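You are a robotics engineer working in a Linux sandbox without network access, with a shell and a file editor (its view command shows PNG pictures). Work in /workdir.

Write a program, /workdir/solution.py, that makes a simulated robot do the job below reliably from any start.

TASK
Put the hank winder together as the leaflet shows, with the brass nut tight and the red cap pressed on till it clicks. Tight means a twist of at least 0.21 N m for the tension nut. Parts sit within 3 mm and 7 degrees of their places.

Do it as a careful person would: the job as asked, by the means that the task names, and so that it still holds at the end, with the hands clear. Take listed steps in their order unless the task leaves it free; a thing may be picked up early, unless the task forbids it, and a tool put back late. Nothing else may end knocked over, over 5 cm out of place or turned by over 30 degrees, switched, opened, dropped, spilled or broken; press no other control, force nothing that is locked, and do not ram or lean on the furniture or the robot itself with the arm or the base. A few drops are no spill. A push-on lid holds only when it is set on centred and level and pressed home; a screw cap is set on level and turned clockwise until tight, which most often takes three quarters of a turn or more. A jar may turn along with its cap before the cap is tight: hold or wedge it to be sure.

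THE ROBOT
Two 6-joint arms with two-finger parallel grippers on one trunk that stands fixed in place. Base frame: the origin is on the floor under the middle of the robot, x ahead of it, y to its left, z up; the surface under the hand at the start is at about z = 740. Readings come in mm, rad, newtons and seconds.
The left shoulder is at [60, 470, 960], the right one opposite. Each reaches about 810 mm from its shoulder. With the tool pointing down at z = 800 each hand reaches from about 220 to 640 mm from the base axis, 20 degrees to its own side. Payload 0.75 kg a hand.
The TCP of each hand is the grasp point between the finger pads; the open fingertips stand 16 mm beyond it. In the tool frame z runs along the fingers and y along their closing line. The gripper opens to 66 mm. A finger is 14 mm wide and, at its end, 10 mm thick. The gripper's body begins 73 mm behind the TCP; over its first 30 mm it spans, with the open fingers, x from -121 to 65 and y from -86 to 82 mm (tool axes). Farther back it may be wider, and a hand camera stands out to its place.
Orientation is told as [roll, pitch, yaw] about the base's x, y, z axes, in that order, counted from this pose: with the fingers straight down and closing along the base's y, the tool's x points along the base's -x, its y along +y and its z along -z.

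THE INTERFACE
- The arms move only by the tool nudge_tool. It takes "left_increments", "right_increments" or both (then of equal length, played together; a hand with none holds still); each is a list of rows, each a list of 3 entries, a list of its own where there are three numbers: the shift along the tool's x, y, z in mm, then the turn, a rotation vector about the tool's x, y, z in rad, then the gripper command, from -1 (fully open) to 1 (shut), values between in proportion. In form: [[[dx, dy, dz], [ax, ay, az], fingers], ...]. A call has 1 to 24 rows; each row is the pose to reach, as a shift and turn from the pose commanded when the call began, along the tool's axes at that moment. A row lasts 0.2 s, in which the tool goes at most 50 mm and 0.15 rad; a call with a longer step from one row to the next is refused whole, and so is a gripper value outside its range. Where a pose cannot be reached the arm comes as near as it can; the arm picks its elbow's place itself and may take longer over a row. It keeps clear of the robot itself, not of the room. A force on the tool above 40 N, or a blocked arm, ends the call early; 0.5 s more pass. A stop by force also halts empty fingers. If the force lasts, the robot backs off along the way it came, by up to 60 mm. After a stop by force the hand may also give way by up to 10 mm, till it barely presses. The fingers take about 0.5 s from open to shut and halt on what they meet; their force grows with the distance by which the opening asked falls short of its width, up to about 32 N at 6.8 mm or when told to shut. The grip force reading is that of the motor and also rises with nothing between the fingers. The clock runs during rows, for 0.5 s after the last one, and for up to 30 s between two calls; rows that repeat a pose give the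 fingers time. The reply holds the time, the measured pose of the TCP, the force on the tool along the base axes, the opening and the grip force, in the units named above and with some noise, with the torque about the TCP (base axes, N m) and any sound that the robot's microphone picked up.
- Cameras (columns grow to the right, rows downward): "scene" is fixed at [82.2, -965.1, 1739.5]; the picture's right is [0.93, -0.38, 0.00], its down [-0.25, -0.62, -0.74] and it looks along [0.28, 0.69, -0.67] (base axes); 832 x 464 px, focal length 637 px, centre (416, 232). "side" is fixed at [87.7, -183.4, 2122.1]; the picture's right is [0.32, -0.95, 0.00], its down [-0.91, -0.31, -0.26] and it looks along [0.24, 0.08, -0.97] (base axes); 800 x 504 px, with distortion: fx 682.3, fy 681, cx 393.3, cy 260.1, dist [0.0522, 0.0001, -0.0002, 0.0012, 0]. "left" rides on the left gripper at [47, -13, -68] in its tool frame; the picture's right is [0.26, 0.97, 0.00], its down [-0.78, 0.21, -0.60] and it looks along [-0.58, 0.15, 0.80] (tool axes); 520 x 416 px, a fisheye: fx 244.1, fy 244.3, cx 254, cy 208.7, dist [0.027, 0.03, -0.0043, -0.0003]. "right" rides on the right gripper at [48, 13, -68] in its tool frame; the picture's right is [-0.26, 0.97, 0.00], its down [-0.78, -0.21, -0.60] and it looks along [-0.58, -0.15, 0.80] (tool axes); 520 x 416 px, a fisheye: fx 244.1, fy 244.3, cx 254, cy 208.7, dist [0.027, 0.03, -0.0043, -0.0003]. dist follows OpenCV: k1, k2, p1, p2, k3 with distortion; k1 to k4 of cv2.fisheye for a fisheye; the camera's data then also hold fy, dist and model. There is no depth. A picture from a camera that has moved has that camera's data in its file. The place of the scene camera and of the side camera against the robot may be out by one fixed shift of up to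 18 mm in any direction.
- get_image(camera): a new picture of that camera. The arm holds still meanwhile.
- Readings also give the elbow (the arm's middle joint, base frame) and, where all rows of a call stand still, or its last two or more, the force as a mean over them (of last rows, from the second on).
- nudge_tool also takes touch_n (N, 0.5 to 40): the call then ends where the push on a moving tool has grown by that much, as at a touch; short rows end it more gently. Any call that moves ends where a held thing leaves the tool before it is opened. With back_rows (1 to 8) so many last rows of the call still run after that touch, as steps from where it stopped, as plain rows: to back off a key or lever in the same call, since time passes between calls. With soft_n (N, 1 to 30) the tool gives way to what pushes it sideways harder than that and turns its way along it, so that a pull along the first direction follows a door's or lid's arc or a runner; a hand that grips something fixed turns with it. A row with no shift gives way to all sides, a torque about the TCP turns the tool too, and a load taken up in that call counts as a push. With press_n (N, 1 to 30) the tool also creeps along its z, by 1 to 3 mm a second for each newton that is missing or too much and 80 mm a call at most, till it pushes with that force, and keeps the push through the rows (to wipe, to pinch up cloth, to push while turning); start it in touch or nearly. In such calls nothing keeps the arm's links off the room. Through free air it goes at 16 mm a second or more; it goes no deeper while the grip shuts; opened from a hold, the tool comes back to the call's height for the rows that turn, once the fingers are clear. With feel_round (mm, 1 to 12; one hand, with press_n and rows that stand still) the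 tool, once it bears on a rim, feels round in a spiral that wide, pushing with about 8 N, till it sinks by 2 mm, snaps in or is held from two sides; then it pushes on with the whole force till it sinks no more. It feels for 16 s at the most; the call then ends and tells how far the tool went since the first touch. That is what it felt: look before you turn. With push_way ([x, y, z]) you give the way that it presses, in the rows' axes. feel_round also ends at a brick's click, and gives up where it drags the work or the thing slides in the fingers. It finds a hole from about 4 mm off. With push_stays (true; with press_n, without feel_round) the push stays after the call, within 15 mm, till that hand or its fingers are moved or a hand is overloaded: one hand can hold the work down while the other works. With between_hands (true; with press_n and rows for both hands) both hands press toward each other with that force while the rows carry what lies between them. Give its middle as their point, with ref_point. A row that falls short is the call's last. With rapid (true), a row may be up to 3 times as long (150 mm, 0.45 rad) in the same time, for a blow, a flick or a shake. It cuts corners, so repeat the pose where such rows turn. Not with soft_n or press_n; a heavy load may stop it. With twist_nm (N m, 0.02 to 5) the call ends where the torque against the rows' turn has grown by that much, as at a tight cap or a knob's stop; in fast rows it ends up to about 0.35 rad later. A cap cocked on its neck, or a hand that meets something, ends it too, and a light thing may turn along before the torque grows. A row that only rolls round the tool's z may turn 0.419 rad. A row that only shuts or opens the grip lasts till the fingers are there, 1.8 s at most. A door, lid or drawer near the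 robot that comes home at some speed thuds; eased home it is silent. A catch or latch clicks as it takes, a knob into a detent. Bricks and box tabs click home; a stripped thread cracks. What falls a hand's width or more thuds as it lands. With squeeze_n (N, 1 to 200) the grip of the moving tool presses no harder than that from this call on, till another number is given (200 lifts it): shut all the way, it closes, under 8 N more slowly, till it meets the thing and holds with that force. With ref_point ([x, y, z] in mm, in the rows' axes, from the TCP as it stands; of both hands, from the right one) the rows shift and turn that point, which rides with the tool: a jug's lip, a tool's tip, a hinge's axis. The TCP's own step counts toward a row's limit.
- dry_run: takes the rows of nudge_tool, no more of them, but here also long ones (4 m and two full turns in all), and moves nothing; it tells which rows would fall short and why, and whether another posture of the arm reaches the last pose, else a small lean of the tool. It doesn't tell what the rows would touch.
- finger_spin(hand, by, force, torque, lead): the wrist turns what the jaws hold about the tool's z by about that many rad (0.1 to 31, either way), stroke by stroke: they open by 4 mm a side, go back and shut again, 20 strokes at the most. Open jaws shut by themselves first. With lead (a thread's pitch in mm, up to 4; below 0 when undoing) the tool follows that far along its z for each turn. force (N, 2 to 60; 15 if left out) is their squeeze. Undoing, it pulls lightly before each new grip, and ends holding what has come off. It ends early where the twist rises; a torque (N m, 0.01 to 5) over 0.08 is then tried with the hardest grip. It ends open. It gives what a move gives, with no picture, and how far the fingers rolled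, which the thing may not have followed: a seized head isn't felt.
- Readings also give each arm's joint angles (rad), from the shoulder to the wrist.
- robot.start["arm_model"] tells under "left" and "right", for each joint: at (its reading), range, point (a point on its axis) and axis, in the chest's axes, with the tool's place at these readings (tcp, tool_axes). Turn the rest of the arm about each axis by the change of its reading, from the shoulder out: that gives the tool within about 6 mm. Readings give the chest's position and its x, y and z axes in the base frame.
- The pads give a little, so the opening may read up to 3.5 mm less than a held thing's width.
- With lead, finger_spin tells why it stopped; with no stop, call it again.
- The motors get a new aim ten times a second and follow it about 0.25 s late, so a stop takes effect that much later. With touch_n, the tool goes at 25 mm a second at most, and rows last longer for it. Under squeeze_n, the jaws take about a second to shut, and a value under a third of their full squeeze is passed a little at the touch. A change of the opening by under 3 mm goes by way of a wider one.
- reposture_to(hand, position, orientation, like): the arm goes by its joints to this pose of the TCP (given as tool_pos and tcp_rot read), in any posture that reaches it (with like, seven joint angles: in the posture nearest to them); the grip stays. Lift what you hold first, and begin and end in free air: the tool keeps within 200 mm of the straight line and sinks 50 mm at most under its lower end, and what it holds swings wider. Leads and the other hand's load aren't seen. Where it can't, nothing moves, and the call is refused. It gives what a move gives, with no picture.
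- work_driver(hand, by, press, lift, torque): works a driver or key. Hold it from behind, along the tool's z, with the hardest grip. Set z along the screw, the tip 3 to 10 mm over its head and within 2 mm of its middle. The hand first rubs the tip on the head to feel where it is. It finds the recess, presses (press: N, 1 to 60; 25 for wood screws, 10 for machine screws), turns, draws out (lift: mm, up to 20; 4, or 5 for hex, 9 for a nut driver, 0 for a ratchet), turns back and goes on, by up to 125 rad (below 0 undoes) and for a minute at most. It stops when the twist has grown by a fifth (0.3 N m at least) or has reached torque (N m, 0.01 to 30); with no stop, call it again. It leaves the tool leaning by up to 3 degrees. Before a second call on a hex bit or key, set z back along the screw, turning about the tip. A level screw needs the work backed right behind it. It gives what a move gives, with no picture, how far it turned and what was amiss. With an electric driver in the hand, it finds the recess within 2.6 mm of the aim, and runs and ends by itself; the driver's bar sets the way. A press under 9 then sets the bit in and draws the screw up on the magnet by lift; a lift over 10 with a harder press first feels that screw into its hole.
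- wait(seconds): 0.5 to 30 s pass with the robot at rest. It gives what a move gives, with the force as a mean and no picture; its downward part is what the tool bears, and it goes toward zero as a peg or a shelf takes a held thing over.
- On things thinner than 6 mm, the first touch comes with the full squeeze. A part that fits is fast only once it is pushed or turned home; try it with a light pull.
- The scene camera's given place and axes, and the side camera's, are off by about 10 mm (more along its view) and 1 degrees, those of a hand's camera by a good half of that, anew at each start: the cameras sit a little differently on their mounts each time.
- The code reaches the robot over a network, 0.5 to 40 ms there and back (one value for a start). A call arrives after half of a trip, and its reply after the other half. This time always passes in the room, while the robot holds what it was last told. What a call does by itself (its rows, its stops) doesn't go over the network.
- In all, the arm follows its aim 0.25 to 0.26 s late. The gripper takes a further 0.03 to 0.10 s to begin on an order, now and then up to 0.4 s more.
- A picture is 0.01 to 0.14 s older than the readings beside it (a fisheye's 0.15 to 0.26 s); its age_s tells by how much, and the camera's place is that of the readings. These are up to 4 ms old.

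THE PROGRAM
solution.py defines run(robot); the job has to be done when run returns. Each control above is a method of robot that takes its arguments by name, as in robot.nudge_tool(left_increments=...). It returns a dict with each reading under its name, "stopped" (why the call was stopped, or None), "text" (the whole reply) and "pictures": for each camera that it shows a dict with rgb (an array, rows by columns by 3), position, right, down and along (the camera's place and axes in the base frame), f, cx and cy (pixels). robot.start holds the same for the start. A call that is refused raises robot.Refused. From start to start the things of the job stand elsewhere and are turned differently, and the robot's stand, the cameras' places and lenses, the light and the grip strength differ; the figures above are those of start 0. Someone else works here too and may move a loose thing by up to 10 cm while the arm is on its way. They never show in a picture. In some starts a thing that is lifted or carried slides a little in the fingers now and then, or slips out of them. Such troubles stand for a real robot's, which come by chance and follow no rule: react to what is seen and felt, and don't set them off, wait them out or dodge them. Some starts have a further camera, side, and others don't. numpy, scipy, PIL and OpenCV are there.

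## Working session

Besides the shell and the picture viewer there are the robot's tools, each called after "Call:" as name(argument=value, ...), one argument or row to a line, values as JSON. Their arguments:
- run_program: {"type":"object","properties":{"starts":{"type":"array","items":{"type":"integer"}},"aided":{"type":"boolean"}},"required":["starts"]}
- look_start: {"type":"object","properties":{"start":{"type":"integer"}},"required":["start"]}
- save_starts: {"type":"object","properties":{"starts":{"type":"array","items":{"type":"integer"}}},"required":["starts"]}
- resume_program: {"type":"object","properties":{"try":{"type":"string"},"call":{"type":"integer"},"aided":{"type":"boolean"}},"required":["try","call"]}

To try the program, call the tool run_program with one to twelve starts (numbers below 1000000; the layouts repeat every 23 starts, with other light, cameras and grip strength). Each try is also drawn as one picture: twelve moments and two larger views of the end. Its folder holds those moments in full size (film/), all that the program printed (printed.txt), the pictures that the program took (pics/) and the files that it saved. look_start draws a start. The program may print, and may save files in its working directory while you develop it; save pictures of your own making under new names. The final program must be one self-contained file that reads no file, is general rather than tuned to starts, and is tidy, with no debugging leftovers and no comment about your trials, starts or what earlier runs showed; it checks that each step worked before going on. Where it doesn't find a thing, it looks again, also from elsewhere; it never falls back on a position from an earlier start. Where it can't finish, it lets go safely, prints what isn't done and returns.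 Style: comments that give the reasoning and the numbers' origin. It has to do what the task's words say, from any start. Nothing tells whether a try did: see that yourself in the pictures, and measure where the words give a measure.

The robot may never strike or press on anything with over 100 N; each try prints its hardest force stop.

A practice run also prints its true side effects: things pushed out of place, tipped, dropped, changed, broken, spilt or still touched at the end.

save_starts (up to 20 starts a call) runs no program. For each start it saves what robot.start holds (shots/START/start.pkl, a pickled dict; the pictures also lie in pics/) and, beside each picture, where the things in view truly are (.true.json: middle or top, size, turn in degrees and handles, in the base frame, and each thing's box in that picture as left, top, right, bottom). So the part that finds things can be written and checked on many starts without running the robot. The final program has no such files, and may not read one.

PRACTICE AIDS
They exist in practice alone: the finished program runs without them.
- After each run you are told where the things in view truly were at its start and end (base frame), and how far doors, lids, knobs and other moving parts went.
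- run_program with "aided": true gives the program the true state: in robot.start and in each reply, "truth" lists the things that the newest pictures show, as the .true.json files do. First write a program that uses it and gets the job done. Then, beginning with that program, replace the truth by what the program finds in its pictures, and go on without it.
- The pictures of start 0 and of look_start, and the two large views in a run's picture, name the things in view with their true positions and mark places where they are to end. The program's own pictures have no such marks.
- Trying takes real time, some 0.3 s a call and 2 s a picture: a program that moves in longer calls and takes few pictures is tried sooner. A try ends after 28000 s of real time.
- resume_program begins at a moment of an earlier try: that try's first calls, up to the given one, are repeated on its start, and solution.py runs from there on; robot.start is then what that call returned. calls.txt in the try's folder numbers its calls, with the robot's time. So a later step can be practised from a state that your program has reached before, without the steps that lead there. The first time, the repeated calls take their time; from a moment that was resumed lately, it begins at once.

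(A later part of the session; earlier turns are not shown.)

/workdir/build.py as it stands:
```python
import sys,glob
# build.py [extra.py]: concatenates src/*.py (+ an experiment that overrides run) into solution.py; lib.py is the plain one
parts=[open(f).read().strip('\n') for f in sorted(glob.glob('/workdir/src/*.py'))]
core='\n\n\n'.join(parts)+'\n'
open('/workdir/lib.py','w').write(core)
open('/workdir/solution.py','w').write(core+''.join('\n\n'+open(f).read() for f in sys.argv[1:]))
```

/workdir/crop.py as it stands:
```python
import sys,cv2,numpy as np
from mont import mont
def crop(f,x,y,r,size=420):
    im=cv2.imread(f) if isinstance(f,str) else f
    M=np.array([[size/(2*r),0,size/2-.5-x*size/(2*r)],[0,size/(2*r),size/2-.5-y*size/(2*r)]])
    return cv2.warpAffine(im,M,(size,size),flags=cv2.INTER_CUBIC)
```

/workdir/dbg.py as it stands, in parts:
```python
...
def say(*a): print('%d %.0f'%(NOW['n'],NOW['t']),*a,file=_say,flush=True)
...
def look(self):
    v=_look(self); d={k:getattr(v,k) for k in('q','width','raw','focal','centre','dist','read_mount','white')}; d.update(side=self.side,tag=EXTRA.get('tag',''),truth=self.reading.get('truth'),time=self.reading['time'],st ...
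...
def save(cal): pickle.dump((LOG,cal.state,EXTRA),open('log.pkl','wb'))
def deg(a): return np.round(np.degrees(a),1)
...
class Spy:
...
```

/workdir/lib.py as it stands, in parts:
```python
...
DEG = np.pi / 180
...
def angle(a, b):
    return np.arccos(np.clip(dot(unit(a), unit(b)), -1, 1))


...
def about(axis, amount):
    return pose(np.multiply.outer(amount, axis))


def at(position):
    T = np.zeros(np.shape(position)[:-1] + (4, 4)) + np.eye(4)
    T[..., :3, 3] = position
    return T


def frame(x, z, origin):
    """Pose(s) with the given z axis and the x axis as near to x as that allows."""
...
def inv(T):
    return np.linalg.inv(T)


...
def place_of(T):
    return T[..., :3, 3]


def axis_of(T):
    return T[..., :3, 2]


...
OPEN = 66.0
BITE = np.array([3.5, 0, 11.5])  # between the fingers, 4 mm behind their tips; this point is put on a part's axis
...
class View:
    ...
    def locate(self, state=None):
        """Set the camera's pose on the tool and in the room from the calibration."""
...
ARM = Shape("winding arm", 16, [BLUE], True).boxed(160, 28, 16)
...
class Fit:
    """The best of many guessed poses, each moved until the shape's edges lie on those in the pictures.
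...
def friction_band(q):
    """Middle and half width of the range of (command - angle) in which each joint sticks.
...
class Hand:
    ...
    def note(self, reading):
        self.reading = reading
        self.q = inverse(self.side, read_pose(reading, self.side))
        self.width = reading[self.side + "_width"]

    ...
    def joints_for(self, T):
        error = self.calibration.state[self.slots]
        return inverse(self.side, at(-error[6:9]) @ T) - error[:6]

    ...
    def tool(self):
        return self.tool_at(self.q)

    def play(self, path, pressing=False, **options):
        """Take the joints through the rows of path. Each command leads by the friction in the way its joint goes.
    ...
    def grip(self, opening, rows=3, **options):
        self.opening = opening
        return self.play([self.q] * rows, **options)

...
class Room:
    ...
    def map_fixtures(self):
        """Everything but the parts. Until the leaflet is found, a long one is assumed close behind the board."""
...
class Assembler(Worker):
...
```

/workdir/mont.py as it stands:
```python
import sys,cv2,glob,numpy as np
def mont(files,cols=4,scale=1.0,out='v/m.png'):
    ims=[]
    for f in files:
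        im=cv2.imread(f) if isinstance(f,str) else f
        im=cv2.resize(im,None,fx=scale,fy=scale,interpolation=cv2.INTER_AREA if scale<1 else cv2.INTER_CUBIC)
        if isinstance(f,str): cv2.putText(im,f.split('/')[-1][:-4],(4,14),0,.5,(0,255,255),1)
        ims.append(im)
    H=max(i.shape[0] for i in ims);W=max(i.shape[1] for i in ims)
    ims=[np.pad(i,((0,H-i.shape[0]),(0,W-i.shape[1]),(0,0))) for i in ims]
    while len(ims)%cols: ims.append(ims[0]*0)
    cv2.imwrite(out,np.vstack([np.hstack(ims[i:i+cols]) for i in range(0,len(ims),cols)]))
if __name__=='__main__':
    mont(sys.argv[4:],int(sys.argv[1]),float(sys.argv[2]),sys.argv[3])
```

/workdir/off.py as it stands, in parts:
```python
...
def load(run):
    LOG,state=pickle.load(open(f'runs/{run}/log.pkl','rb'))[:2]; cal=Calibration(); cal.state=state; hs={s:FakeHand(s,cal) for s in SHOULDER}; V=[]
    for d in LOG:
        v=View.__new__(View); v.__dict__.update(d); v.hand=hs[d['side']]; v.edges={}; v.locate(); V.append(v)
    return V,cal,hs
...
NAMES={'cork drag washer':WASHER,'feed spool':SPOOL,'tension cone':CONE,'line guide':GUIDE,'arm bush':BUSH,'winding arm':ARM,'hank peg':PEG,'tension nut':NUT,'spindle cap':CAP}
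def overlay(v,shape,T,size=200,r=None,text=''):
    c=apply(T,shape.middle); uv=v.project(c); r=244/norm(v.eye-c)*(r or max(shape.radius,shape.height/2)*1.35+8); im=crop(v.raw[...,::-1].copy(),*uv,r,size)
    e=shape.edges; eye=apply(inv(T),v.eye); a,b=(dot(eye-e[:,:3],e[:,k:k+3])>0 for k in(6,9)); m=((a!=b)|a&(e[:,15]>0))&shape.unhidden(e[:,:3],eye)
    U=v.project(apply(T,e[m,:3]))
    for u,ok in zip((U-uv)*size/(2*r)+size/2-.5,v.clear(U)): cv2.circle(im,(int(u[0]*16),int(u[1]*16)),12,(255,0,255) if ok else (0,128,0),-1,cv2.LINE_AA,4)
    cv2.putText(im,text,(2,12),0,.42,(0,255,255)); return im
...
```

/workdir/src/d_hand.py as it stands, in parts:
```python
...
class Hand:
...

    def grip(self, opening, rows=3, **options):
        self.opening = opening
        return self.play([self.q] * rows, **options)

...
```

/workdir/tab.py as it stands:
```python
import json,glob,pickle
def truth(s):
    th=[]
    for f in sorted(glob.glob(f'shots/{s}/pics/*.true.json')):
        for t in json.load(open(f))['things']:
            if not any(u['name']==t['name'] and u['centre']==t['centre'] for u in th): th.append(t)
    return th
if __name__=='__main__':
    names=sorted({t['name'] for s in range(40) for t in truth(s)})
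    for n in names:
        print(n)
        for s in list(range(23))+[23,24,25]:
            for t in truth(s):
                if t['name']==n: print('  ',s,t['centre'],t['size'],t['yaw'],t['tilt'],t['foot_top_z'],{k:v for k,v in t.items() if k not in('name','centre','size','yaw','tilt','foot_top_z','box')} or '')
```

```bash
cd /workdir; cat > s.sh <<'E'
#!/bin/bash
# s.sh run [from] [to]: compact say log
grep -E '^[0-9]+ [0-9]+ |Error|File' runs/$1/say.txt | awk -v a=${2:-0} -v b=${3:-99999} '($1+0>=a && $1+0<=b) || /Error|File/' | sed 's/\.\( \|\]\)/\1/g; s/  */ /g; s/\[ /[/g; s/ \]/]/g; s/; the commanded pose is now the measured one//g' | cut -c1-${4:-150}
E
chmod +x s.sh; ./s.sh 010_start17 359; echo; ./s.sh 010_start10 | grep -v "miss\|width" | head -70
```

```text
362 860 check 55 q 0.67 s 56 [-0.3 -0.8 2.7] [-0.8 -2.1 0]
369 879 TROUBLE red cap moved: red cap
373 891 move red cap [377.2 68.1 760.1] tilt 4.6 right -15.0 cost 0.6 True
378 899 miss [-0.1 -1.4 -0.4]
379 900 width 21.1 22
383 910 in hand 60 q 0.65 s 15 [-4.3 0.1 3.6] [-0.4 -1.5 0.1]
385 915 try 0 [0 0] [-0.3 -0.3 4.1] [1.4 1.2 -8.2] [6.5, 2.5, 7.5]
386 916 seat [0.6 -0.1 -1] [-4.5, -2.0, 11.0]
387 918 cap 10 [0.9 0.5 -2] [-4.5, -3.9, 28.0]
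388 921 cap 20 [2.1 2.4 -7.3] [-10.5, -5.6, 32.4]
389 923 ! stopped in row 7 (right hand): the force on the tool passed its limit at 49 N (the readings are from after the stop) right joints allow a tu
389 923 cap 30 [1.8 2.6 -7] [-2.0, -1.9, 3.2]
393 928 check 61 q 0.58 s 18 [-0.8 0.9 1.9] [2.4 0.4 0.1]
396 939 move peg [363.7 268 783.4] tilt 0.8 left 0.0 cost 2.1 False
398 944 miss [-0.2 -0.3 1.1]
399 945 width 19.4 16
400 947 wide 19.4
403 954 in hand 63 q 0.57 s 17 [-2.6 0.4 3.7] [0.1 1.3 0]
406 958 set down [-1.7 0.2 -0.5]
413 976 move peg [347.4 -2.4 787.2] tilt 1.5 right 0.0 cost 0.0 True
416 981 miss [-0 0.6 -0.4]
417 983 width 19.2 16
418 985 wide 19.2
421 992 in hand 66 q 0.65 s 17 [0.3 0.3 4.2] [-0.4 -0.1 -0]
427 1000 try 0 [0 0] [0.3 0.1 3.8] [-0.2 0 -7.5] [-4.0, -2.5, 2.8]
428 1002 seat [0.4 0.8 -1.8] [3.0, 2.3, 6.0]
432 1006 check 67 q 0.62 s 18 [0.4 1.3 1.9] [0.1 0.7 0.1]
434 1013 move peg [274 161.5 775.4] tilt 0.8 right -25.0 cost 0.6 True
439 1021 miss [0.3 -0.9 -2.5]
440 1022 width 19.7 16
441 1024 wide 19.7
444 1034 in hand 69 q 0.41 s 8 [-2.5 0.5 3.6] [-0.9 -3.2 0.6]
448 1044 try 0 [0 0] [0.2 0.1 4.7] [0.8 -1 -8.3] [3.9, 0.3, 7.4]
449 1046 seat [3.6 1.2 1.7] [2.8, -0.2, 13.8]
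451 1051 ! right joints allow a turn about the tool's z of: [4.363, -1.571] heard: thud, thud stops so far: 1, the hardest at 49 N
453 1052 check 70 q 0.00 s -24 [0 0 0] [0 -0 -0]

63 201 move cork washer [367.1 144.8 756] tilt 0.1 right -35.0 cost 1.9 True
71 224 in hand 20 q 0.69 s 24 [-2.4 -0.5 0.9] [0.1 0.1 -0]
73 229 try 0 [0 0] [-0.3 0.4 4.5] [0.5 -0.4 -2.7] [-4.6, -4.6, 12.4]
80 238 try 1 [0 0] [0.1 -0 5.4] [0.6 -1.6 -8.3] [2.6, 3.2, 6.1]
81 242 seat [0.7 -0.4 -0.6] [-13.8, -14.6, 11.8]
85 249 check 21 q 0.65 s 33 [0.6 -0.9 0.3] [-0.9 0.5 0.6]
90 267 move spool [554.7 115.3 768.1] tilt 14.9 left 20.0 cost 2.6 False
102 292 in hand 23 q 0.68 s 35 [-2.4 -0.3 0.3] [-0.9 -5.1 -0.4]
104 295 in hand 24 q 0.72 s 37 [-2.4 -0.4 0.3] [-1.7 -4.7 -0.6]
108 301 set down [1 -1.8 0.5]
117 321 move spool [288.2 31 769.8] tilt 5.1 right 0.0 cost 0.1 True
128 341 in hand 27 q 0.72 s 45 [-0.1 0.4 2.2] [-0.3 1.7 0]
135 350 try 0 [0 0] [-1 0.5 2.6] [1.3 0.8 -5.5] [-3.1, -3.3, 3.1]
136 354 seat [-0.1 0.1 -0.4] [-2.2, -1.1, 7.3]
140 360 check 28 q 0.62 s 44 [1.5 -0 -1.2] [-0.6 -1.9 0.1]
143 371 move peg [452.9 43.1 785.3] tilt 0.5 left 0.0 cost 2.0 False
152 384 wide 19.6
154 389 in hand 30 q 0.56 s 18 [-2.1 0.5 5.1] [-1.1 1.9 -0]
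156 394 set down [0.3 -0 -2.4]
164 411 move cone [503.6 21.7 759.3] tilt 1.2 right -25.0 cost 1.8 True
173 430 in hand 33 q 0.62 s 19 [-2.6 0.2 0.7] [-0 -0.6 0]
177 437 try 0 [0 0] [0.1 0.4 3.4] [0.7 1.1 -6.7] [3.7, 4.5, 6.7]
178 440 seat [0.4 1.3 0] [0.9, -0.5, 11.0]
182 447 check 34 q 0.67 s 35 [-0.5 -0.8 2.9] [0.5 -0.2 0]
185 454 move nut [362.7 9.9 756.1] tilt 3.2 right 0.0 cost 0.0 True
193 470 in hand 36 q 0.74 s 24 [-0.2 -0.3 -2] [0.1 3.6 -0]
195 475 try 0 [0 0] [0.2 0.1 4.7] [1 1 -2.4] [3.0, 0.1, 9.3]
202 483 try 1 [0 0] [1.6 -0.5 4.1] [1.3 0.5 -6] [-1.2, -1.6, 4.7]
203 485 seat [0.5 0.2 5.6] [-5.3, -5.2, 17.9]
205 549 nut [9.3 3.5 -24.7] time: 549.0
206 600 ! the arm has no room for the strokes fingers rolled: 0.052 strokes: 3 stopped: the arm has no room for the strokes
206 600 nut [10.5 8.1 -53.5] time: 600.5
207 654 ! the arm has no room for the strokes fingers rolled: 0.052 strokes: 3 stopped: the arm has no room for the strokes
207 654 nut [11.8 10.3 -66.1] time: 653.6
209 657 ! stopped in row 8 (right hand): the force on the tool passed its limit at 40 N (the readings are from after the stop) right joints allow a tu
211 658 check 37 q 0.07 s -7 [0 -0.4 -0.5] [0.5 1.4 0]
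214 667 move line guide [493.3 -89.6 774] tilt 0.7 right 0.0 cost 0.1 True
220 681 in hand 39 q 0.68 s 14 [-0.5 -0.1 -2.2] [0.1 -0.5 -0]
227 691 try 0 [0 0] [1.3 0.9 5.2] [1.8 2 0.7] [-0.2, -0.4, 22.6]
234 700 try 1 [0 0] [0.6 -0.6 4.7] [1.9 0.7 0.8] [-2.3, -2.9, 15.9]
238 706 try 2 [1.3 0] [0.1 -0.1 4.1] [3.1 1.1 0.9] [-2.4, -2.3, 17.8]
245 715 try 3 [0.4 1.2] [0.7 0.6 5.4] [1.9 1.6 0.8] [-1.2, -0.5, 21.6]
252 723 try 4 [-1.1 0.8] [-0.2 -0 4.6] [0.4 1.5 0.9] [-5.1, -4.1, 17.7]
259 732 try 5 [-1.1 -0.8] [-0.1 -0.4 4.7] [2.1 0.8 0.8] [-1.3, -2.3, 21.4]
266 741 try 6 [0.4 -1.2] [0.6 0.8 4.3] [1.4 0.8 0.8] [-3.2, -1.2, 16.3]
268 745 try 7 [2.6 0] [-0 -0.1 4.1] [2 1.1 0.7] [2.9, 0.7, 17.6]
270 749 try 8 [1.6 2] [-0.2 0 3.9] [1.7 1.6 0.7] [2.4, -0.2, 17.4]
273 754 try 9 [-0.6 2.5] [-0.4 -0.1 4.4] [2.9 1.5 0.8] [-2.3, -0.8, 17.1]
280 762 try 10 [-2.3 1.1] [-0.4 -0.2 3] [1.5 1.7 0.9] [-4.1, -1.7, 18.5]
287 771 try 11 [-2.3 -1.1] [0.7 1.2 5.2] [4.2 1.4 0.8] [2.8, 0.8, 24.3]
292 778 try 12 [-0.6 -2.5] [0.1 -0.3 4.8] [0.9 0.5 0.9] [-6.6, -6.1, 20.3]
297 785 try 13 [1.6 -2] [0.1 -0.3 3.8] [3.2 0.9 0.7] [3.6, 0.8, 19.1]
297 785 TROUBLE line guide it does not go on
```

```bash
cd /workdir; cat >> off.py <<'E'
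def loadat(run):
    """views located with the state that followed them"""
    V,cal,hs=load(run); S=[v.state for v in V[1:]]+[cal.state]
    for v,s in zip(V,S): v.after=s; v.locate(s)
    return V,cal,hs
SH={s.name:s for s in NAMES.values()}
def inhand(v):
    name,gt,T0=v.load; shape=SH[name]
    G=np.array([at(BITE+sh)@about(Y,t*DEG)@at(-BITE)@inv(gt) for sh in [(0,0,0)]+[(x,0,z) for x in(-4,4) for z in(-4,4)] for t in(0,-12,12,-28,28)])
    return shape,Fit(shape,[v],v.tool@G,(4,3,2,1.2,.8),(6,.5,6,.015,.3,.015),v.tool)
E
cat > t7.py <<'E'
from off import *
V,cal,hs=loadat('010_start17'); ims=[]
for n in (21,27,31,39,42,48,54,60,66):
    v=V[n]; shape,f=inhand(v); ims.append(overlay(v,shape,f.pose,400,r=max(shape.radius,shape.height/2)*1.1+8 if shape is not ARM else 45,text='%d %s'%(n,shape.name)))
mont(ims,3)
E
python t7.py
```

```text
(no output)
```

View /workdir/v/m.png

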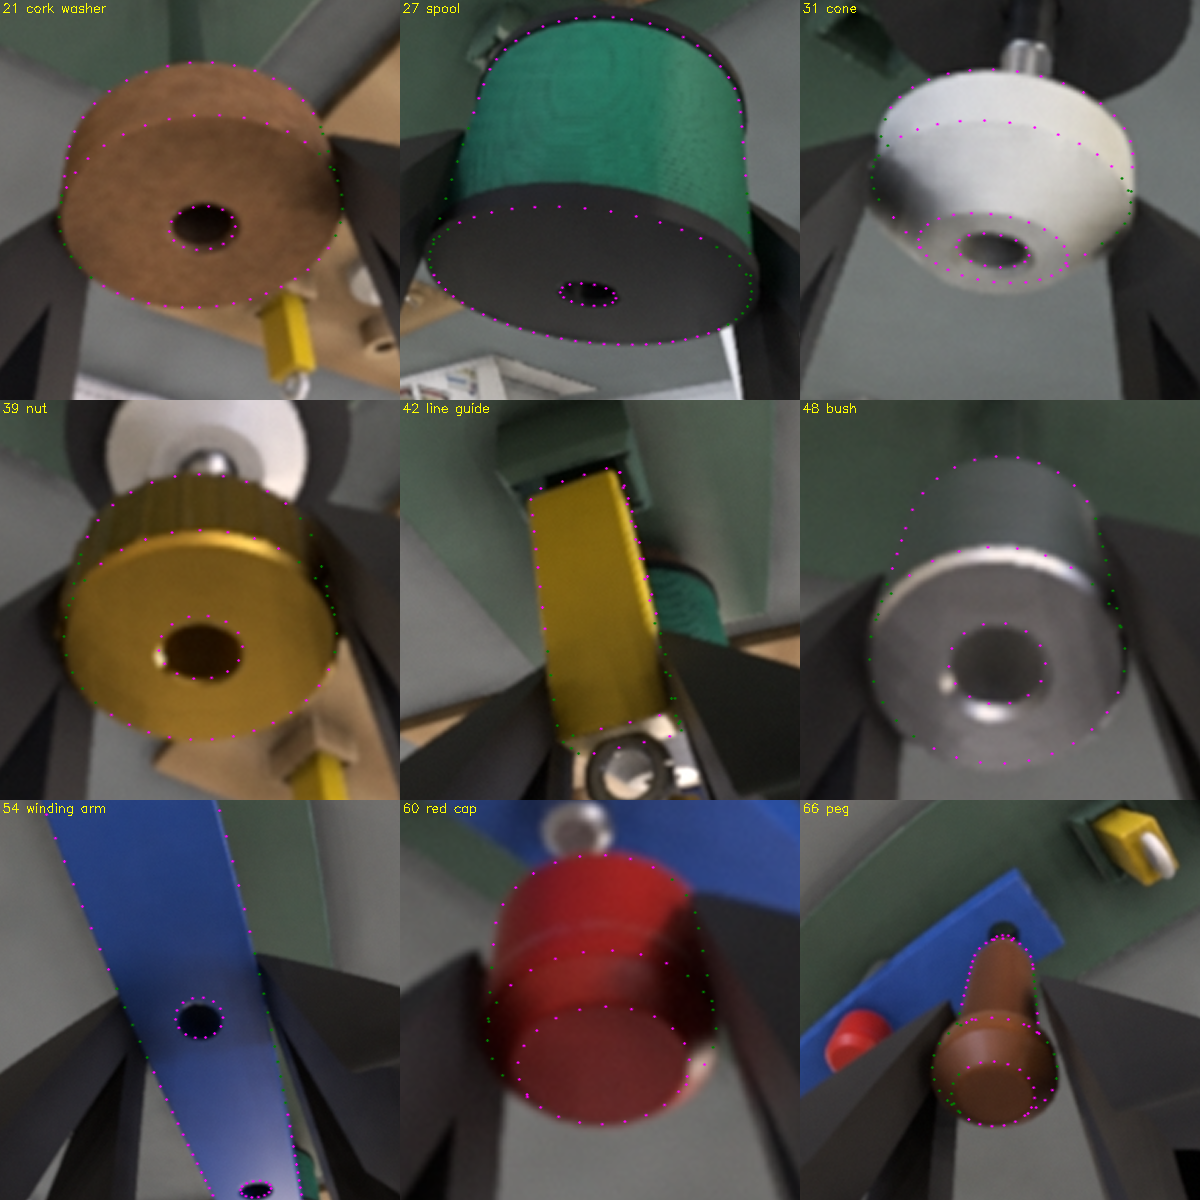

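```bash
cd /workdir; sed -n '/^20[1-8] /p' runs/010_start10/trace.txt | cut -c1-420; cat > resume.py <<'E'
def restore(robot,run,call):
    LOG0=pickle.load(open(f'/workdir/runs/{run}/log.pkl','rb'))[0]; job=Assembler(Spy(robot)); NOW['n']=call
    d=[d for d in LOG0 if d['call']>call][0]; job.calibration.state=d['state'].copy()
    job.calibration.information=job.calibration.prior[1]*100
    for h in job.hands: h.casts=[x['white']/x['white'].mean() for x in LOG0 if x['side']==h.side]
    job.room.map_fixtures(); return job
def tr(o,*names): return [(t['name'].split()[-1],t['centre'],t['yaw'],t['tilt']) for t in o.get('truth') or [] if t['name'].split()[-1] in names]
E
cat > exp3.py <<'E'
def run(robot):
    job=restore(robot,'010_start10',203); h=job.right; r=job.robot; h.opening=0
    try:
        say('start',h.q,place_of(h.tool),deg(angle(axis_of(h.tool),-Z)),h.reading['right_ft_force'],h.reading['text'][-200:])
        h.lead=h.lead+h.joints_for(at(-9.6*Z)@h.tool)-h.q; h.play([h.q]*2); o=r.get_image(camera='right'); say(tr(o,'nut','base'),[k for k in o],[t for t in o['truth'] if 'nut' in t['name']])
        q0=h.q.copy()
        for stroke in range(4):
            h.grip(46); q=h.q.copy(); n=int((q[5]+2.6)/.35)+1
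            h.play([q+np.r_[0,0,0,0,0,(-2.6-q[5])*(k+1)/n] for k in range(n)]); h.grip(0); say('regrip',h.width,place_of(h.tool),h.reading['right_ft_force'],tr(h.reading,'nut','base'))
            for part in range(4):
                o=r.nudge_tool(right_increments=[[[0,0,0],[0,0,.2*(k+1)],1] for k in range(6)],press_n=4,twist_nm=.3); h.note(o); h.lead=friction_band(h.q)[0]
                say('turn %.2f'%h.q[5],place_of(h.tool),o['right_ft_force'],np.array(o['right_torque'])*100,tr(o,'nut','base'))
                if o['stopped']: break
            if o['stopped']: break
        h.look()
    finally: save(job.calibration)
E
python build.py dbg.py resume.py exp3.py
```

```text
201 481.1 nudge_ r 2  [ 411.6 -204.2  857.8] F [-2.2 -3.2 -8.7] w 30.8 q [ 0.65  0.41  1.69 -0.01  1.   -0.09]  right joints allow a turn about the tool's z of: [3.142, -2.967]
202 483.4 nudge_ r 9  [ 411.1 -203.1  847.7] F [-1.2 -1.6  4.7] w 30.6 q [ 0.66  0.43  1.7  -0.02  0.97 -0.08]  right joints allow a turn about the tool's z of: [3.142, -2.967]
203 485.2 nudge_ r 6  [ 411.5 -202.9  847.3] F [-5.3 -5.2 17.9] w 30.6 q [ 0.66  0.43  1.71 -0.02  0.96 -0.08]  right joints allow a turn about the tool's z of: [3.142, -2.967]
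204 486.1 nudge_ r 2  [ 411.5 -202.9  847.2] F [6.7 4.1 8.5] w 30.4 q [ 0.66  0.43  1.71 -0.02  0.96 -0.07]  right joints allow a turn about the tool's z of: [3.142, -2.967]
205 549.0 finger r 0 {'hand': 'right', 'by': 12, 'force': 20, 'torque': 0.3, 'lead': 2} [ 415.2 -203.9  816.7] F [-2.3 -0.7  3. ] w 66.3 q [0.64 0.51 1.69 0.01 0.93 3.05]  fingers rolled: 3.595 strokes: 5
206 600.5 finger r 0 {'hand': 'right', 'by': 12, 'force': 20, 'torque': 0.3, 'lead': 2} [ 416.6 -199.1  788.1] F [5.1 4.3 5.5] w 56.1 q [0.63 0.59 1.66 0.05 0.91 3.05] the arm has no room for the strokes fingers rolled: 0.052 strokes: 3 stopped: the arm has no room for the strokes
207 653.6 finger r 0 {'hand': 'right', 'by': 12, 'force': 20, 'torque': 0.3, 'lead': 2} [ 418.2 -196.8  775.7] F [ 0.8  1.7 -0.3] w 55.6 q [0.63 0.64 1.62 0.06 0.93 3.05] the arm has no room for the strokes fingers rolled: 0.052 strokes: 3 stopped: the arm has no room for the strokes
208 654.7 nudge_ r 3  [ 418.2 -196.8  775.7] F [0.3 1.1 0.1] w 55.2 q [0.63 0.64 1.62 0.06 0.93 3.05]  right joints allow a turn about the tool's z of: [0.0, -6.109]
```

Call:
resume_program(
  try="010_start10",
  call=203,
  aided=true,
)

```text
start 10: the program ran to its end; ended at 538 s after 31 calls; force stops 0; side effects: winder spool is still touched; winder cone is still touched; picture: runs/011_start10/film.png
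truly, at the start (base frame, mm): cork drag washer middle [368.0, 143.0, 755.0], turned -90.0 degrees; feed spool middle [554.0, 113.0, 768.0], turned 104.0 degrees; tension cone middle [504.0, 20.0, 757.0], turned -20.0 degrees; line guide middle [492.0, -92.0, 782.0], turned -91.0 degrees; arm bush middle [388.0, 65.0, 763.0], turned 154.0 degrees; winding arm middle [555.0, -139.0, 754.0], turned -83.0 degrees; hank peg middle [453.0, 42.0, 782.0], turned -35.0 degrees; hank peg middle [306.0, -32.0, 782.0], turned -142.0 degrees; tension nut middle [361.0, 7.0, 758.0], turned 141.0 degrees; spindle cap middle [565.0, 238.0, 749.0], turned -117.0 degrees; winder parts board middle [405.0, 35.0, 752.0], turned -91.0 degrees; winder base middle [410.0, -315.0, 787.0], turned -90.0 degrees
truly, at the end (base frame, mm): cork drag washer middle [408.0, -201.0, 760.0], turned -73.0 degrees; feed spool middle [407.0, -200.0, 786.0], turned -164.0 degrees; tension cone middle [407.0, -201.0, 815.0], turned -20.0 degrees; line guide middle [493.0, -92.0, 782.0], turned -91.0 degrees; arm bush middle [388.0, 65.0, 763.0], turned 154.0 degrees; winding arm middle [555.0, -139.0, 754.0], turned -83.0 degrees; hank peg middle [295.0, 32.0, 782.0], turned -34.0 degrees; hank peg middle [306.0, -32.0, 782.0], turned -142.0 degrees; tension nut middle [407.0, -201.0, 836.0], turned 105.0 degrees; spindle cap middle [565.0, 238.0, 749.0], turned -117.0 degrees; winder base middle [408.0, -316.0, 787.0], turned -89.0 degrees; winder parts board middle [405.0, 35.0, 752.0], turned -91.0 degrees; winder leaflet middle [730.0, -43.0, 873.0], turned -81.0 degrees; yellow beaded hook middle [327.0, -608.0, 756.0], turned -82.0 degrees; red beaded hook middle [509.0, -612.0, 756.0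], turned -76.0 degrees; blue beaded hook middle [412.0, -626.0, 756.0], turned -96.0 degrees
```

```bash
cd /workdir; ./s.sh 011_start10 0 9999 300
```

```text
203 0 start [0.7 0.4 1.7 -0 1 -0.1] [411.2 -196.7 849.8] 4.2 [-8.6, -5.9, 19.9] lbow: [203.5, -359.6, 1208.0]
205 484 [('nut', [407.0, -200.0, 839.0], 110.0, 0), ('base', [409.0, -315.0, 787.0], -89.0, 0)] ['stopped', 'text', 'taken', 'truth', 'pictures'] [{'name': 'tension nut', 'centre': [407.0, -200.0, 839.0], 'size': [32.0, 32.0, 19.0], 'yaw': 110.0, 'tilt': 0, 'foot_top_z': [829.0, 848.0]}]
208 489 regrip 29.8 [406.5 -198.7 839.1] [-3.0, -0.4, 2.6] [('nut', [407.0, -200.0, 839.0], 110.0, 0), ('base', [408.0, -315.0, 787.0], -89.0, 0)]
209 491 turn -1.42 [408.1 -196.6 838.6] [-1.9, 0.4, 8.9] [-33 47 1] [('nut', [407.0, -200.0, 839.0], 41.0, 0), ('base', [408.0, -315.0, 787.0], -89.0, 0)]
210 493 turn -0.23 [410.3 -196.9 838] [-3.4, -1.2, 9.8] [-8 -27 4] [('nut', [407.0, -200.0, 838.0], -28.0, 0), ('base', [408.0, -315.0, 787.0], -89.0, 0)]
211 494 turn 0.98 [410.9 -199.3 837.3] [-2.0, -1.8, 10.9] [-19 -7 3] [('nut', [407.0, -200.0, 838.0], -96.0, 0), ('base', [408.0, -315.0, 787.0], -89.0, 0)]
212 496 turn 2.18 [409.3 -200.3 836.7] [0.1, -1.3, 11.7] [-5 14 3] [('nut', [407.0, -200.0, 838.0], -166.0, 0), ('base', [408.0, -315.0, 787.0], -89.0, 0)]
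215 502 regrip 30.7 [407.6 -198.7 833] [0.7, 2.7, 7.7] [('nut', [407.0, -201.0, 838.0], -163.0, 0), ('base', [408.0, -316.0, 787.0], -89.0, 0)]
216 505 turn -1.41 [408.9 -197.8 833.7] [2.3, 3.1, 7.6] [-38 37 12] [('nut', [407.0, -201.0, 838.0], 131.0, 0), ('base', [408.0, -316.0, 787.0], -89.0, 0)]
217 507 turn -0.21 [409.7 -198 833.9] [-2.1, 0.2, 7.6] [-23 -3 2] [('nut', [407.0, -201.0, 837.0], 62.0, 0), ('base', [408.0, -316.0, 787.0], -89.0, 0)]
218 509 turn 0.98 [409.9 -198.8 833.9] [5.2, 5.1, 13.6] [-104 35 16] [('nut', [407.0, -201.0, 837.0], -6.0, 0), ('base', [408.0, -316.0, 787.0], -89.0, 0)]
219 511 turn 2.19 [409.5 -199.5 833.7] [5.1, 2.5, 12.6] [-30 61 9] [('nut', [407.0, -201.0, 837.0], -76.0, 0), ('base', [408.0, -316.0, 787.0], -89.0, 0)]
222 517 regrip 34.1 [406.2 -199.8 828.1] [-4.5, -1.8, 1.0] [('nut', [407.0, -201.0, 837.0], -77.0, 0), ('base', [408.0, -316.0, 787.0], -89.0, 0)]
223 519 turn -1.41 [407.6 -197.1 828.1] [2.7, 4.4, 8.8] [-42 34 9] [('nut', [407.0, -201.0, 837.0], -101.0, 0), ('base', [408.0, -316.0, 787.0], -89.0, 0)]
224 520 turn -0.21 [409.9 -197.9 827.5] [-3.4, -1.5, 11.3] [-18 2 11] [('nut', [407.0, -201.0, 837.0], -132.0, 0), ('base', [408.0, -316.0, 787.0], -89.0, 0)]
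225 522 turn 1.00 [411.4 -200.1 827.5] [0.0, -3.1, 9.8] [9 -25 3] [('nut', [407.0, -201.0, 837.0], -132.0, 0), ('base', [408.0, -316.0, 787.0], -89.0, 0)]
226 524 turn 2.19 [409.3 -201.8 826.7] [-3.3, -3.5, 10.0] [24 -14 5] [('nut', [407.0, -201.0, 837.0], -132.0, 0), ('base', [408.0, -316.0, 787.0], -89.0, 0)]
229 530 regrip 34.4 [408 -199.8 823.4] [-1.9, -0.4, 3.4] [('nut', [407.0, -201.0, 837.0], -132.0, 0), ('base', [408.0, -316.0, 787.0], -89.0, 0)]
230 532 turn -1.41 [408.2 -199 823.6] [1.2, 3.1, 10.0] [-45 37 10] [('nut', [407.0, -201.0, 837.0], 165.0, 0), ('base', [408.0, -316.0, 787.0], -89.0, 0)]
231 534 turn -0.20 [409.5 -199 823.2] [3.3, 2.6, 10.1] [-23 27 5] [('nut', [407.0, -201.0, 837.0], 159.0, 0), ('base', [408.0, -316.0, 787.0], -89.0, 0)]
232 536 turn 0.98 [409.6 -199.8 823.4] [-1.1, -0.6, 10.7] [-33 -19 26] [('nut', [407.0, -201.0, 837.0], 153.0, 0), ('base', [408.0, -316.0, 787.0], -89.0, 0)]
233 538 turn 2.19 [408.8 -200.3 823.5] [-1.6, -0.9, 8.7] [-29 35 4] [('nut', [407.0, -201.0, 836.0], 105.0, 0), ('base', [408.0, -316.0, 787.0], -89.0, 0)]
```

```bash
cd /workdir; cat > exp3.py <<'E'
def run(robot):
    job=restore(robot,'010_start10',203); h=job.right; r=job.robot; h.opening=0
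    try:
        h.lead=h.lead+h.joints_for(at(-9.6*Z)@h.tool)-h.q; h.play([h.q]*2); h.look()
        T=frame(h.tool[:3,0],-Z,place_of(h.tool)); q0=h.joints_for(T); turned=0
        def qq(roll,dz): q=h.joints_for(at(dz*Z)@T); q[5]=roll; return q
        def rolls(a,b,step): return np.linspace(a,b,int(abs(b-a)/step)+2)[1:]
        for stroke in range(9):
            h.grip(44,2); dz=-1.25*turned/6.28
            h.play([qq(a,dz) for a in rolls(h.q[5],-2.7,.4)]); h.grip(0,squeeze_n=9); say('regrip',h.width,h.reading['right_gripper_force'],place_of(h.tool),h.reading['right_ft_force'],tr(h.reading,'nut','base'))
            a0=h.q[5]; ok=h.play([qq(a,dz-1.25*(a+2.7)/6.28) for a in rolls(-2.7,2.7,.25)],pressing=True,twist_nm=.15); turned+=h.q[5]-a0; o=h.reading
            say('turn %.2f'%h.q[5],place_of(h.tool),o['right_ft_force'],np.array(o['right_torque'])*100,tr(o,'nut','base'))
            if not ok and tr(o,'nut')[0][1][2]<833: break
        h.grip(44,2); dz=-1.25*turned/6.28; h.play([qq(a,dz) for a in rolls(h.q[5],-1,.4)]); h.grip(0,squeeze_n=200)
        for k in range(30):
            o=r.nudge_tool(right_increments=[[[0,0,0],[0,0,.025],1]]*3); h.note(o)
            say('step %.3f'%h.q[5],h.width,np.array(o['right_torque'])*100,[x[1:3] for x in tr(o,'nut','base')])
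        h.look()
    finally: save(job.calibration)
E
python build.py dbg.py resume.py exp3.py
```

```text
(no output)
```

Call:
resume_program(
  try="010_start10",
  call=203,
  aided=true,
)

```text
start 10: the program crashed; ended at 486 s after 4 calls; force stops 0; side effects: none; picture: runs/012_start10/film.png
truly, at the start (base frame, mm): cork drag washer middle [368.0, 143.0, 755.0], turned -90.0 degrees; feed spool middle [554.0, 113.0, 768.0], turned 104.0 degrees; tension cone middle [504.0, 20.0, 757.0], turned -20.0 degrees; line guide middle [492.0, -92.0, 782.0], turned -91.0 degrees; arm bush middle [388.0, 65.0, 763.0], turned 154.0 degrees; winding arm middle [555.0, -139.0, 754.0], turned -83.0 degrees; hank peg middle [453.0, 42.0, 782.0], turned -35.0 degrees; hank peg middle [306.0, -32.0, 782.0], turned -142.0 degrees; tension nut middle [361.0, 7.0, 758.0], turned 141.0 degrees; spindle cap middle [565.0, 238.0, 749.0], turned -117.0 degrees; winder parts board middle [405.0, 35.0, 752.0], turned -91.0 degrees; winder base middle [410.0, -315.0, 787.0], turned -90.0 degrees
truly, at the end (base frame, mm): feed spool middle [407.0, -200.0, 786.0], turned 141.0 degrees; tension cone middle [408.0, -200.0, 814.0], turned -24.0 degrees; line guide middle [493.0, -92.0, 782.0], turned -91.0 degrees; arm bush middle [388.0, 65.0, 763.0], turned 154.0 degrees; winding arm middle [555.0, -139.0, 754.0], turned -83.0 degrees; hank peg middle [295.0, 32.0, 782.0], turned -34.0 degrees; hank peg middle [306.0, -32.0, 782.0], turned -142.0 degrees; tension nut middle [407.0, -200.0, 839.0], turned 110.0 degrees; spindle cap middle [565.0, 238.0, 749.0], turned -117.0 degrees; winder base middle [409.0, -315.0, 787.0], turned -89.0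 degrees; winder parts board middle [405.0, 35.0, 752.0], turned -91.0 degrees; winder leaflet middle [730.0, -43.0, 873.0], turned -81.0 degrees; yellow beaded hook middle [327.0, -608.0, 756.0], turned -82.0 degrees; red beaded hook middle [509.0, -612.0, 756.0], turned -76.0 degrees; blue beaded hook middle [412.0, -626.0, 756.0], turned -96.0 degrees
Traceback (most recent call last):
  File "solution.py", line 1727, in run
    h.play([qq(a,dz) for a in rolls(h.q[5],-2.7,.4)]); h.grip(0,squeeze_n=9); say('regrip',h.width,h.reading['right_gripper_force'],place_of(h.tool),h.reading['right_ft_force'],tr(h.reading,'nut','base'))
    ~~~~~~^^^^^^^^^^^^^^^^^^^^^^^^^^^^^^^^^^^^^^^^^^^
  File "solution.py", line 798, in play
    self.note(self.robot.nudge_tool(**{self.side + "_increments": rows}, **options))
              ~~~~~~~~~~~~~~~~~~~~~^^^^^^^^^^^^^^^^^^^^^^^^^^^^^^^^^^^^^^^^^^^^^^^^
  File "solution.py", line 1690, in call
    o=getattr(s.r,name)(**k); NOW['n']+=1
Refused: row 1 steps farther than a row can; nothing moved
```

```bash
cd /workdir; ./s.sh 012_start10 0 9999 200 | sed "s/\.0//g; s/'//g"
```

```text
(no output)
```

```bash
cd /workdir; python - <<'E'
def sub(f,a,b,n=1):
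    s=open(f).read(); assert a in s,(f,a); open(f,'w').write(s.replace(a,b,n))
sub('src/d_hand.py','    def grip(self','''    def roll(self, goal, step, **options):
        """Turn the last joint alone to an angle, by step a row; all else keeps its command."""
        command = self.q + self.lead
        turns = np.linspace(0, goal - command[5], int(abs(goal - command[5]) / step) + 2)[1:]
        rows = [[[0, 0, 0], [0, 0, float(turn)], 1 - 2 * self.opening / OPEN] for turn in turns[:24]]
        self.note(self.robot.nudge_tool(**{self.side + "_increments": rows}, **options))
        command[5] += rows[-1][1][2]
        self.lead = 0 * command if self.reading["stopped"] else command - self.q
        return not self.reading["stopped"]

    def grip(self''')
s=open('exp3.py').read()
s=s.replace("h.play([qq(a,dz) for a in rolls(h.q[5],-2.7,.4)]);","h.roll(-2.7,.4); h.play([qq(-2.7,dz)]*2);").replace("h.play([qq(a,dz-1.25*(a+2.7)/6.28) for a in rolls(-2.7,2.7,.25)],pressing=True,twist_nm=.15)","h.roll(2.7,.25,twist_nm=.15)").replace("h.play([qq(a,dz) for a in rolls(h.q[5],-1,.4)]);","h.roll(-1,.4); h.play([qq(-1,dz)]*2);")
open('exp3.py','w').write(s)
E
python build.py dbg.py resume.py exp3.py
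```

```text
(no output)
```

Call:
resume_program(
  try="010_start10",
  call=203,
  aided=true,
)

```text
start 10: the program ran to its end; ended at 635 s after 77 calls; force stops 0; side effects: winder nut is still touched; picture: runs/013_start10/film.png
truly, at the start (base frame, mm): cork drag washer middle [368.0, 143.0, 755.0], turned -90.0 degrees; feed spool middle [554.0, 113.0, 768.0], turned 104.0 degrees; tension cone middle [504.0, 20.0, 757.0], turned -20.0 degrees; line guide middle [492.0, -92.0, 782.0], turned -91.0 degrees; arm bush middle [388.0, 65.0, 763.0], turned 154.0 degrees; winding arm middle [555.0, -139.0, 754.0], turned -83.0 degrees; hank peg middle [453.0, 42.0, 782.0], turned -35.0 degrees; hank peg middle [306.0, -32.0, 782.0], turned -142.0 degrees; tension nut middle [361.0, 7.0, 758.0], turned 141.0 degrees; spindle cap middle [565.0, 238.0, 749.0], turned -117.0 degrees; winder parts board middle [405.0, 35.0, 752.0], turned -91.0 degrees; winder base middle [410.0, -315.0, 787.0], turned -90.0 degrees
truly, at the end (base frame, mm): feed spool middle [409.0, -199.0, 786.0], turned 141.0 degrees; tension cone middle [410.0, -199.0, 814.0], turned -25.0 degrees; line guide middle [493.0, -92.0, 782.0], turned -91.0 degrees; arm bush middle [388.0, 65.0, 763.0], turned 154.0 degrees; winding arm middle [555.0, -139.0, 754.0], turned -83.0 degrees; hank peg middle [295.0, 32.0, 782.0], turned -34.0 degrees; hank peg middle [306.0, -32.0, 782.0], turned -142.0 degrees; tension nut middle [409.0, -199.0, 831.0], turned 85.0 degrees; spindle cap middle [565.0, 238.0, 749.0], turned -117.0 degrees; winder base middle [410.0, -314.0, 787.0], turned -90.0 degrees; winder parts board middle [405.0, 35.0, 752.0], turned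 -91.0 degrees; winder leaflet middle [730.0, -43.0, 873.0], turned -81.0 degrees; yellow beaded hook middle [327.0, -608.0, 756.0], turned -82.0 degrees; red beaded hook middle [509.0, -612.0, 756.0], turned -76.0 degrees
```

```bash
cd /workdir; ./s.sh 013_start10 0 9999 200 | sed "s/\.0//g; s/'//g"
```

```text
209 491 regrip 31 8.5 [410.1 -197.9 841.3] [-7.6, -6.7, 3.9] [(nut, [407, -200, 839], 110, 0), (base, [409, -315, 787], -89, 0)]
210 498 turn 2.69 [409.6 -197.4 840.3] [-3.7, -1.4, 4.5] [-15 37 0] [(nut, [407, -200, 838], 166, 0), (base, [409, -315, 787], -89, 0)]
214 505 regrip 30.9 8.6 [412.3 -197.8 844.1] [11, 8.5, -0.2] [(nut, [407, -200, 838], 167, 0), (base, [409, -315, 787], -89, 0)]
215 512 turn 2.69 [409.8 -197 844.1] [4, 3.8, -1.5] [-15 28 3] [(nut, [407, -200, 837], -133, 0), (base, [409, -315, 787], -89, 0)]
219 519 regrip 31.1 8.2 [411.7 -197.6 850.2] [4, 0.8, -3.5] [(nut, [407, -200, 837], -132, 0), (base, [409, -315, 787], -89, 0)]
220 527 turn 2.68 [409.4 -197.7 850.7] [-7, -6, -4] [7 -24 8] [(nut, [407, -200, 836], -73, 0), (base, [409, -315, 787], -89, 0)]
224 534 regrip 30.7 8.3 [410.2 -198 849.2] [5.1, 3.8, 8.5] [(nut, [407, -200, 836], -73, 0), (base, [409, -315, 787], -89, 0)]
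225 542 turn 2.68 [409.4 -197.8 848.1] [-11.9, -8.9, 2.5] [11 -9 5] [(nut, [407, -200, 835], -19, 0), (base, [409, -315, 787], -89, 0)]
229 550 regrip 31.3 7 [413.7 -197.3 845.7] [-12.5, -10.9, 2.2] [(nut, [407, -200, 835], -19, 0), (base, [409, -315, 787], -89, 0)]
230 557 turn 2.69 [409.7 -197.9 842.5] [-14.7, -10.9, 2.6] [10 -16 7] [(nut, [407, -200, 834], 46, 0), (base, [409, -315, 787], -89, 0)]
234 564 regrip 31.3 8.3 [410.8 -197.9 841.6] [10, 6.6, 0.5] [(nut, [407, -200, 834], 46, 0), (base, [409, -315, 787], -89, 0)]
235 571 turn 2.69 [409.4 -197.9 841.6] [3.1, 4.4, -0.4] [-7 23 2] [(nut, [407, -200, 833], 106, 0), (base, [409, -315, 787], -89, 0)]
239 579 regrip 31.2 8.5 [411.6 -197.9 842.9] [-9.9, -8.4, 0.4] [(nut, [407, -200, 833], 107, 0), (base, [409, -315, 787], -89, 0)]
240 585 turn 2.69 [409.5 -198.1 841.8] [-10.1, -6.5, 0.8] [10 -2 6] [(nut, [407, -200, 832], 166, 0), (base, [409, -315, 787], -89, 0)]
244 593 regrip 31.3 8.8 [410.5 -198 841] [8.4, 6.9, -0.4] [(nut, [407, -200, 832], 167, 0), (base, [409, -315, 787], -89, 0)]
245 596 ! stopped in row 8 (right hand): the torque grew by the amount asked right joints allow a turn about the tools z of: [414, -1.92] stopped in row 8 (right hand): the torque grew by the amoun
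245 596 turn -17 [410.1 -205.5 841] [-5.8, -4.6, -0.7] [25 -21 -14] [(nut, [407, -200, 831], 95, 0), (base, [409, -315, 787], -89, 0)]
250 602 step -103 30.9 [17 -37 27] [([410, -200, 831], 94), ([410, -315, 787], -90)]
251 603 step -0.969 30.6 [23 -7 22] [([410, -200, 831], 94), ([410, -315, 787], -90)]
252 604 step -0.952 30.6 [7 -29 28] [([410, -200, 831], 94), ([410, -315, 787], -90)]
253 605 step -0.924 30.5 [11 -26 27] [([410, -200, 831], 94), ([410, -315, 787], -90)]
254 606 step -0.898 30.5 [13 -24 24] [([410, -200, 831], 94), ([410, -315, 787], -90)]
255 607 step -0.870 30.4 [-15 9 22] [([410, -200, 831], 93), ([410, -315, 787], -90)]
256 609 step -0.852 30.5 [-14 2 23] [([410, -200, 831], 93), ([410, -315, 787], -90)]
257 610 step -0.819 30.2 [-4 -21 17] [([410, -200, 831], 93), ([410, -315, 787], -90)]
258 611 step -0.804 30.2 [-2 -4 25] [([410, -200, 831], 93), ([410, -315, 787], -90)]
259 612 step -0.782 29.7 [0 -3 36] [([410, -200, 831], 93), ([410, -315, 787], -90)]
260 613 step -0.763 29.7 [4 -18 34] [([410, -200, 831], 93), ([410, -315, 787], -90)]
261 614 step -0.729 29.7 [-17 55 25] [([410, -200, 831], 92), ([410, -315, 787], -90)]
262 616 step -0.713 29.7 [-23 19 38] [([410, -200, 831], 91), ([410, -315, 787], -90)]
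263 617 step -0.688 29.7 [-24 21 38] [([410, -200, 831], 91), ([410, -315, 787], -90)]
264 618 step -0.665 29.7 [-35 38 38] [([410, -200, 831], 90), ([410, -315, 787], -90)]
265 619 step -0.634 29.7 [21 -24 39] [([410, -200, 831], 90), ([410, -315, 787], -90)]
266 620 step -0.612 29.7 [24 -17 36] [([410, -200, 831], 89), ([410, -315, 787], -90)]
267 621 step -0.586 30.3 [18 19 37] [([410, -200, 831], 88), ([410, -315, 787], -90)]
268 622 step -0.564 30.3 [20 12 41] [([410, -200, 831], 87), ([410, -315, 787], -90)]
269 624 step -0.540 30.3 [32 6 44] [([410, -200, 831], 86), ([410, -315, 787], -90)]
270 625 step -0.512 30.3 [17 17 44] [([410, -200, 831], 86), ([410, -315, 787], -90)]
271 626 step -0.485 29.9 [7 31 41] [([410, -200, 831], 86), ([410, -315, 787], -90)]
272 627 step -0.461 30 [2 40 42] [([410, -200, 831], 85), ([410, -315, 787], -90)]
273 628 step -0.437 30 [1 44 36] [([410, -200, 831], 85), ([410, -315, 787], -90)]
274 629 step -0.411 30 [-2 -25 45] [([410, -200, 831], 85), ([410, -315, 787], -90)]
275 630 step -0.365 29.8 [-8 38 10] [([410, -200, 831], 85), ([410, -315, 787], -90)]
276 632 step -0.351 29.6 [-18 16 22] [([410, -200, 831], 85), ([410, -315, 787], -90)]
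277 633 step -0.323 29.4 [7 -21 23] [([410, -200, 831], 85), ([410, -315, 787], -90)]
278 634 step -0.301 29.3 [9 -2 31] [([410, -199, 831], 85), ([410, -314, 787], -90)]
279 635 step -0.280 29.3 [19 -18 35] [([409, -199, 831], 85), ([410, -314, 787], -90)]
```

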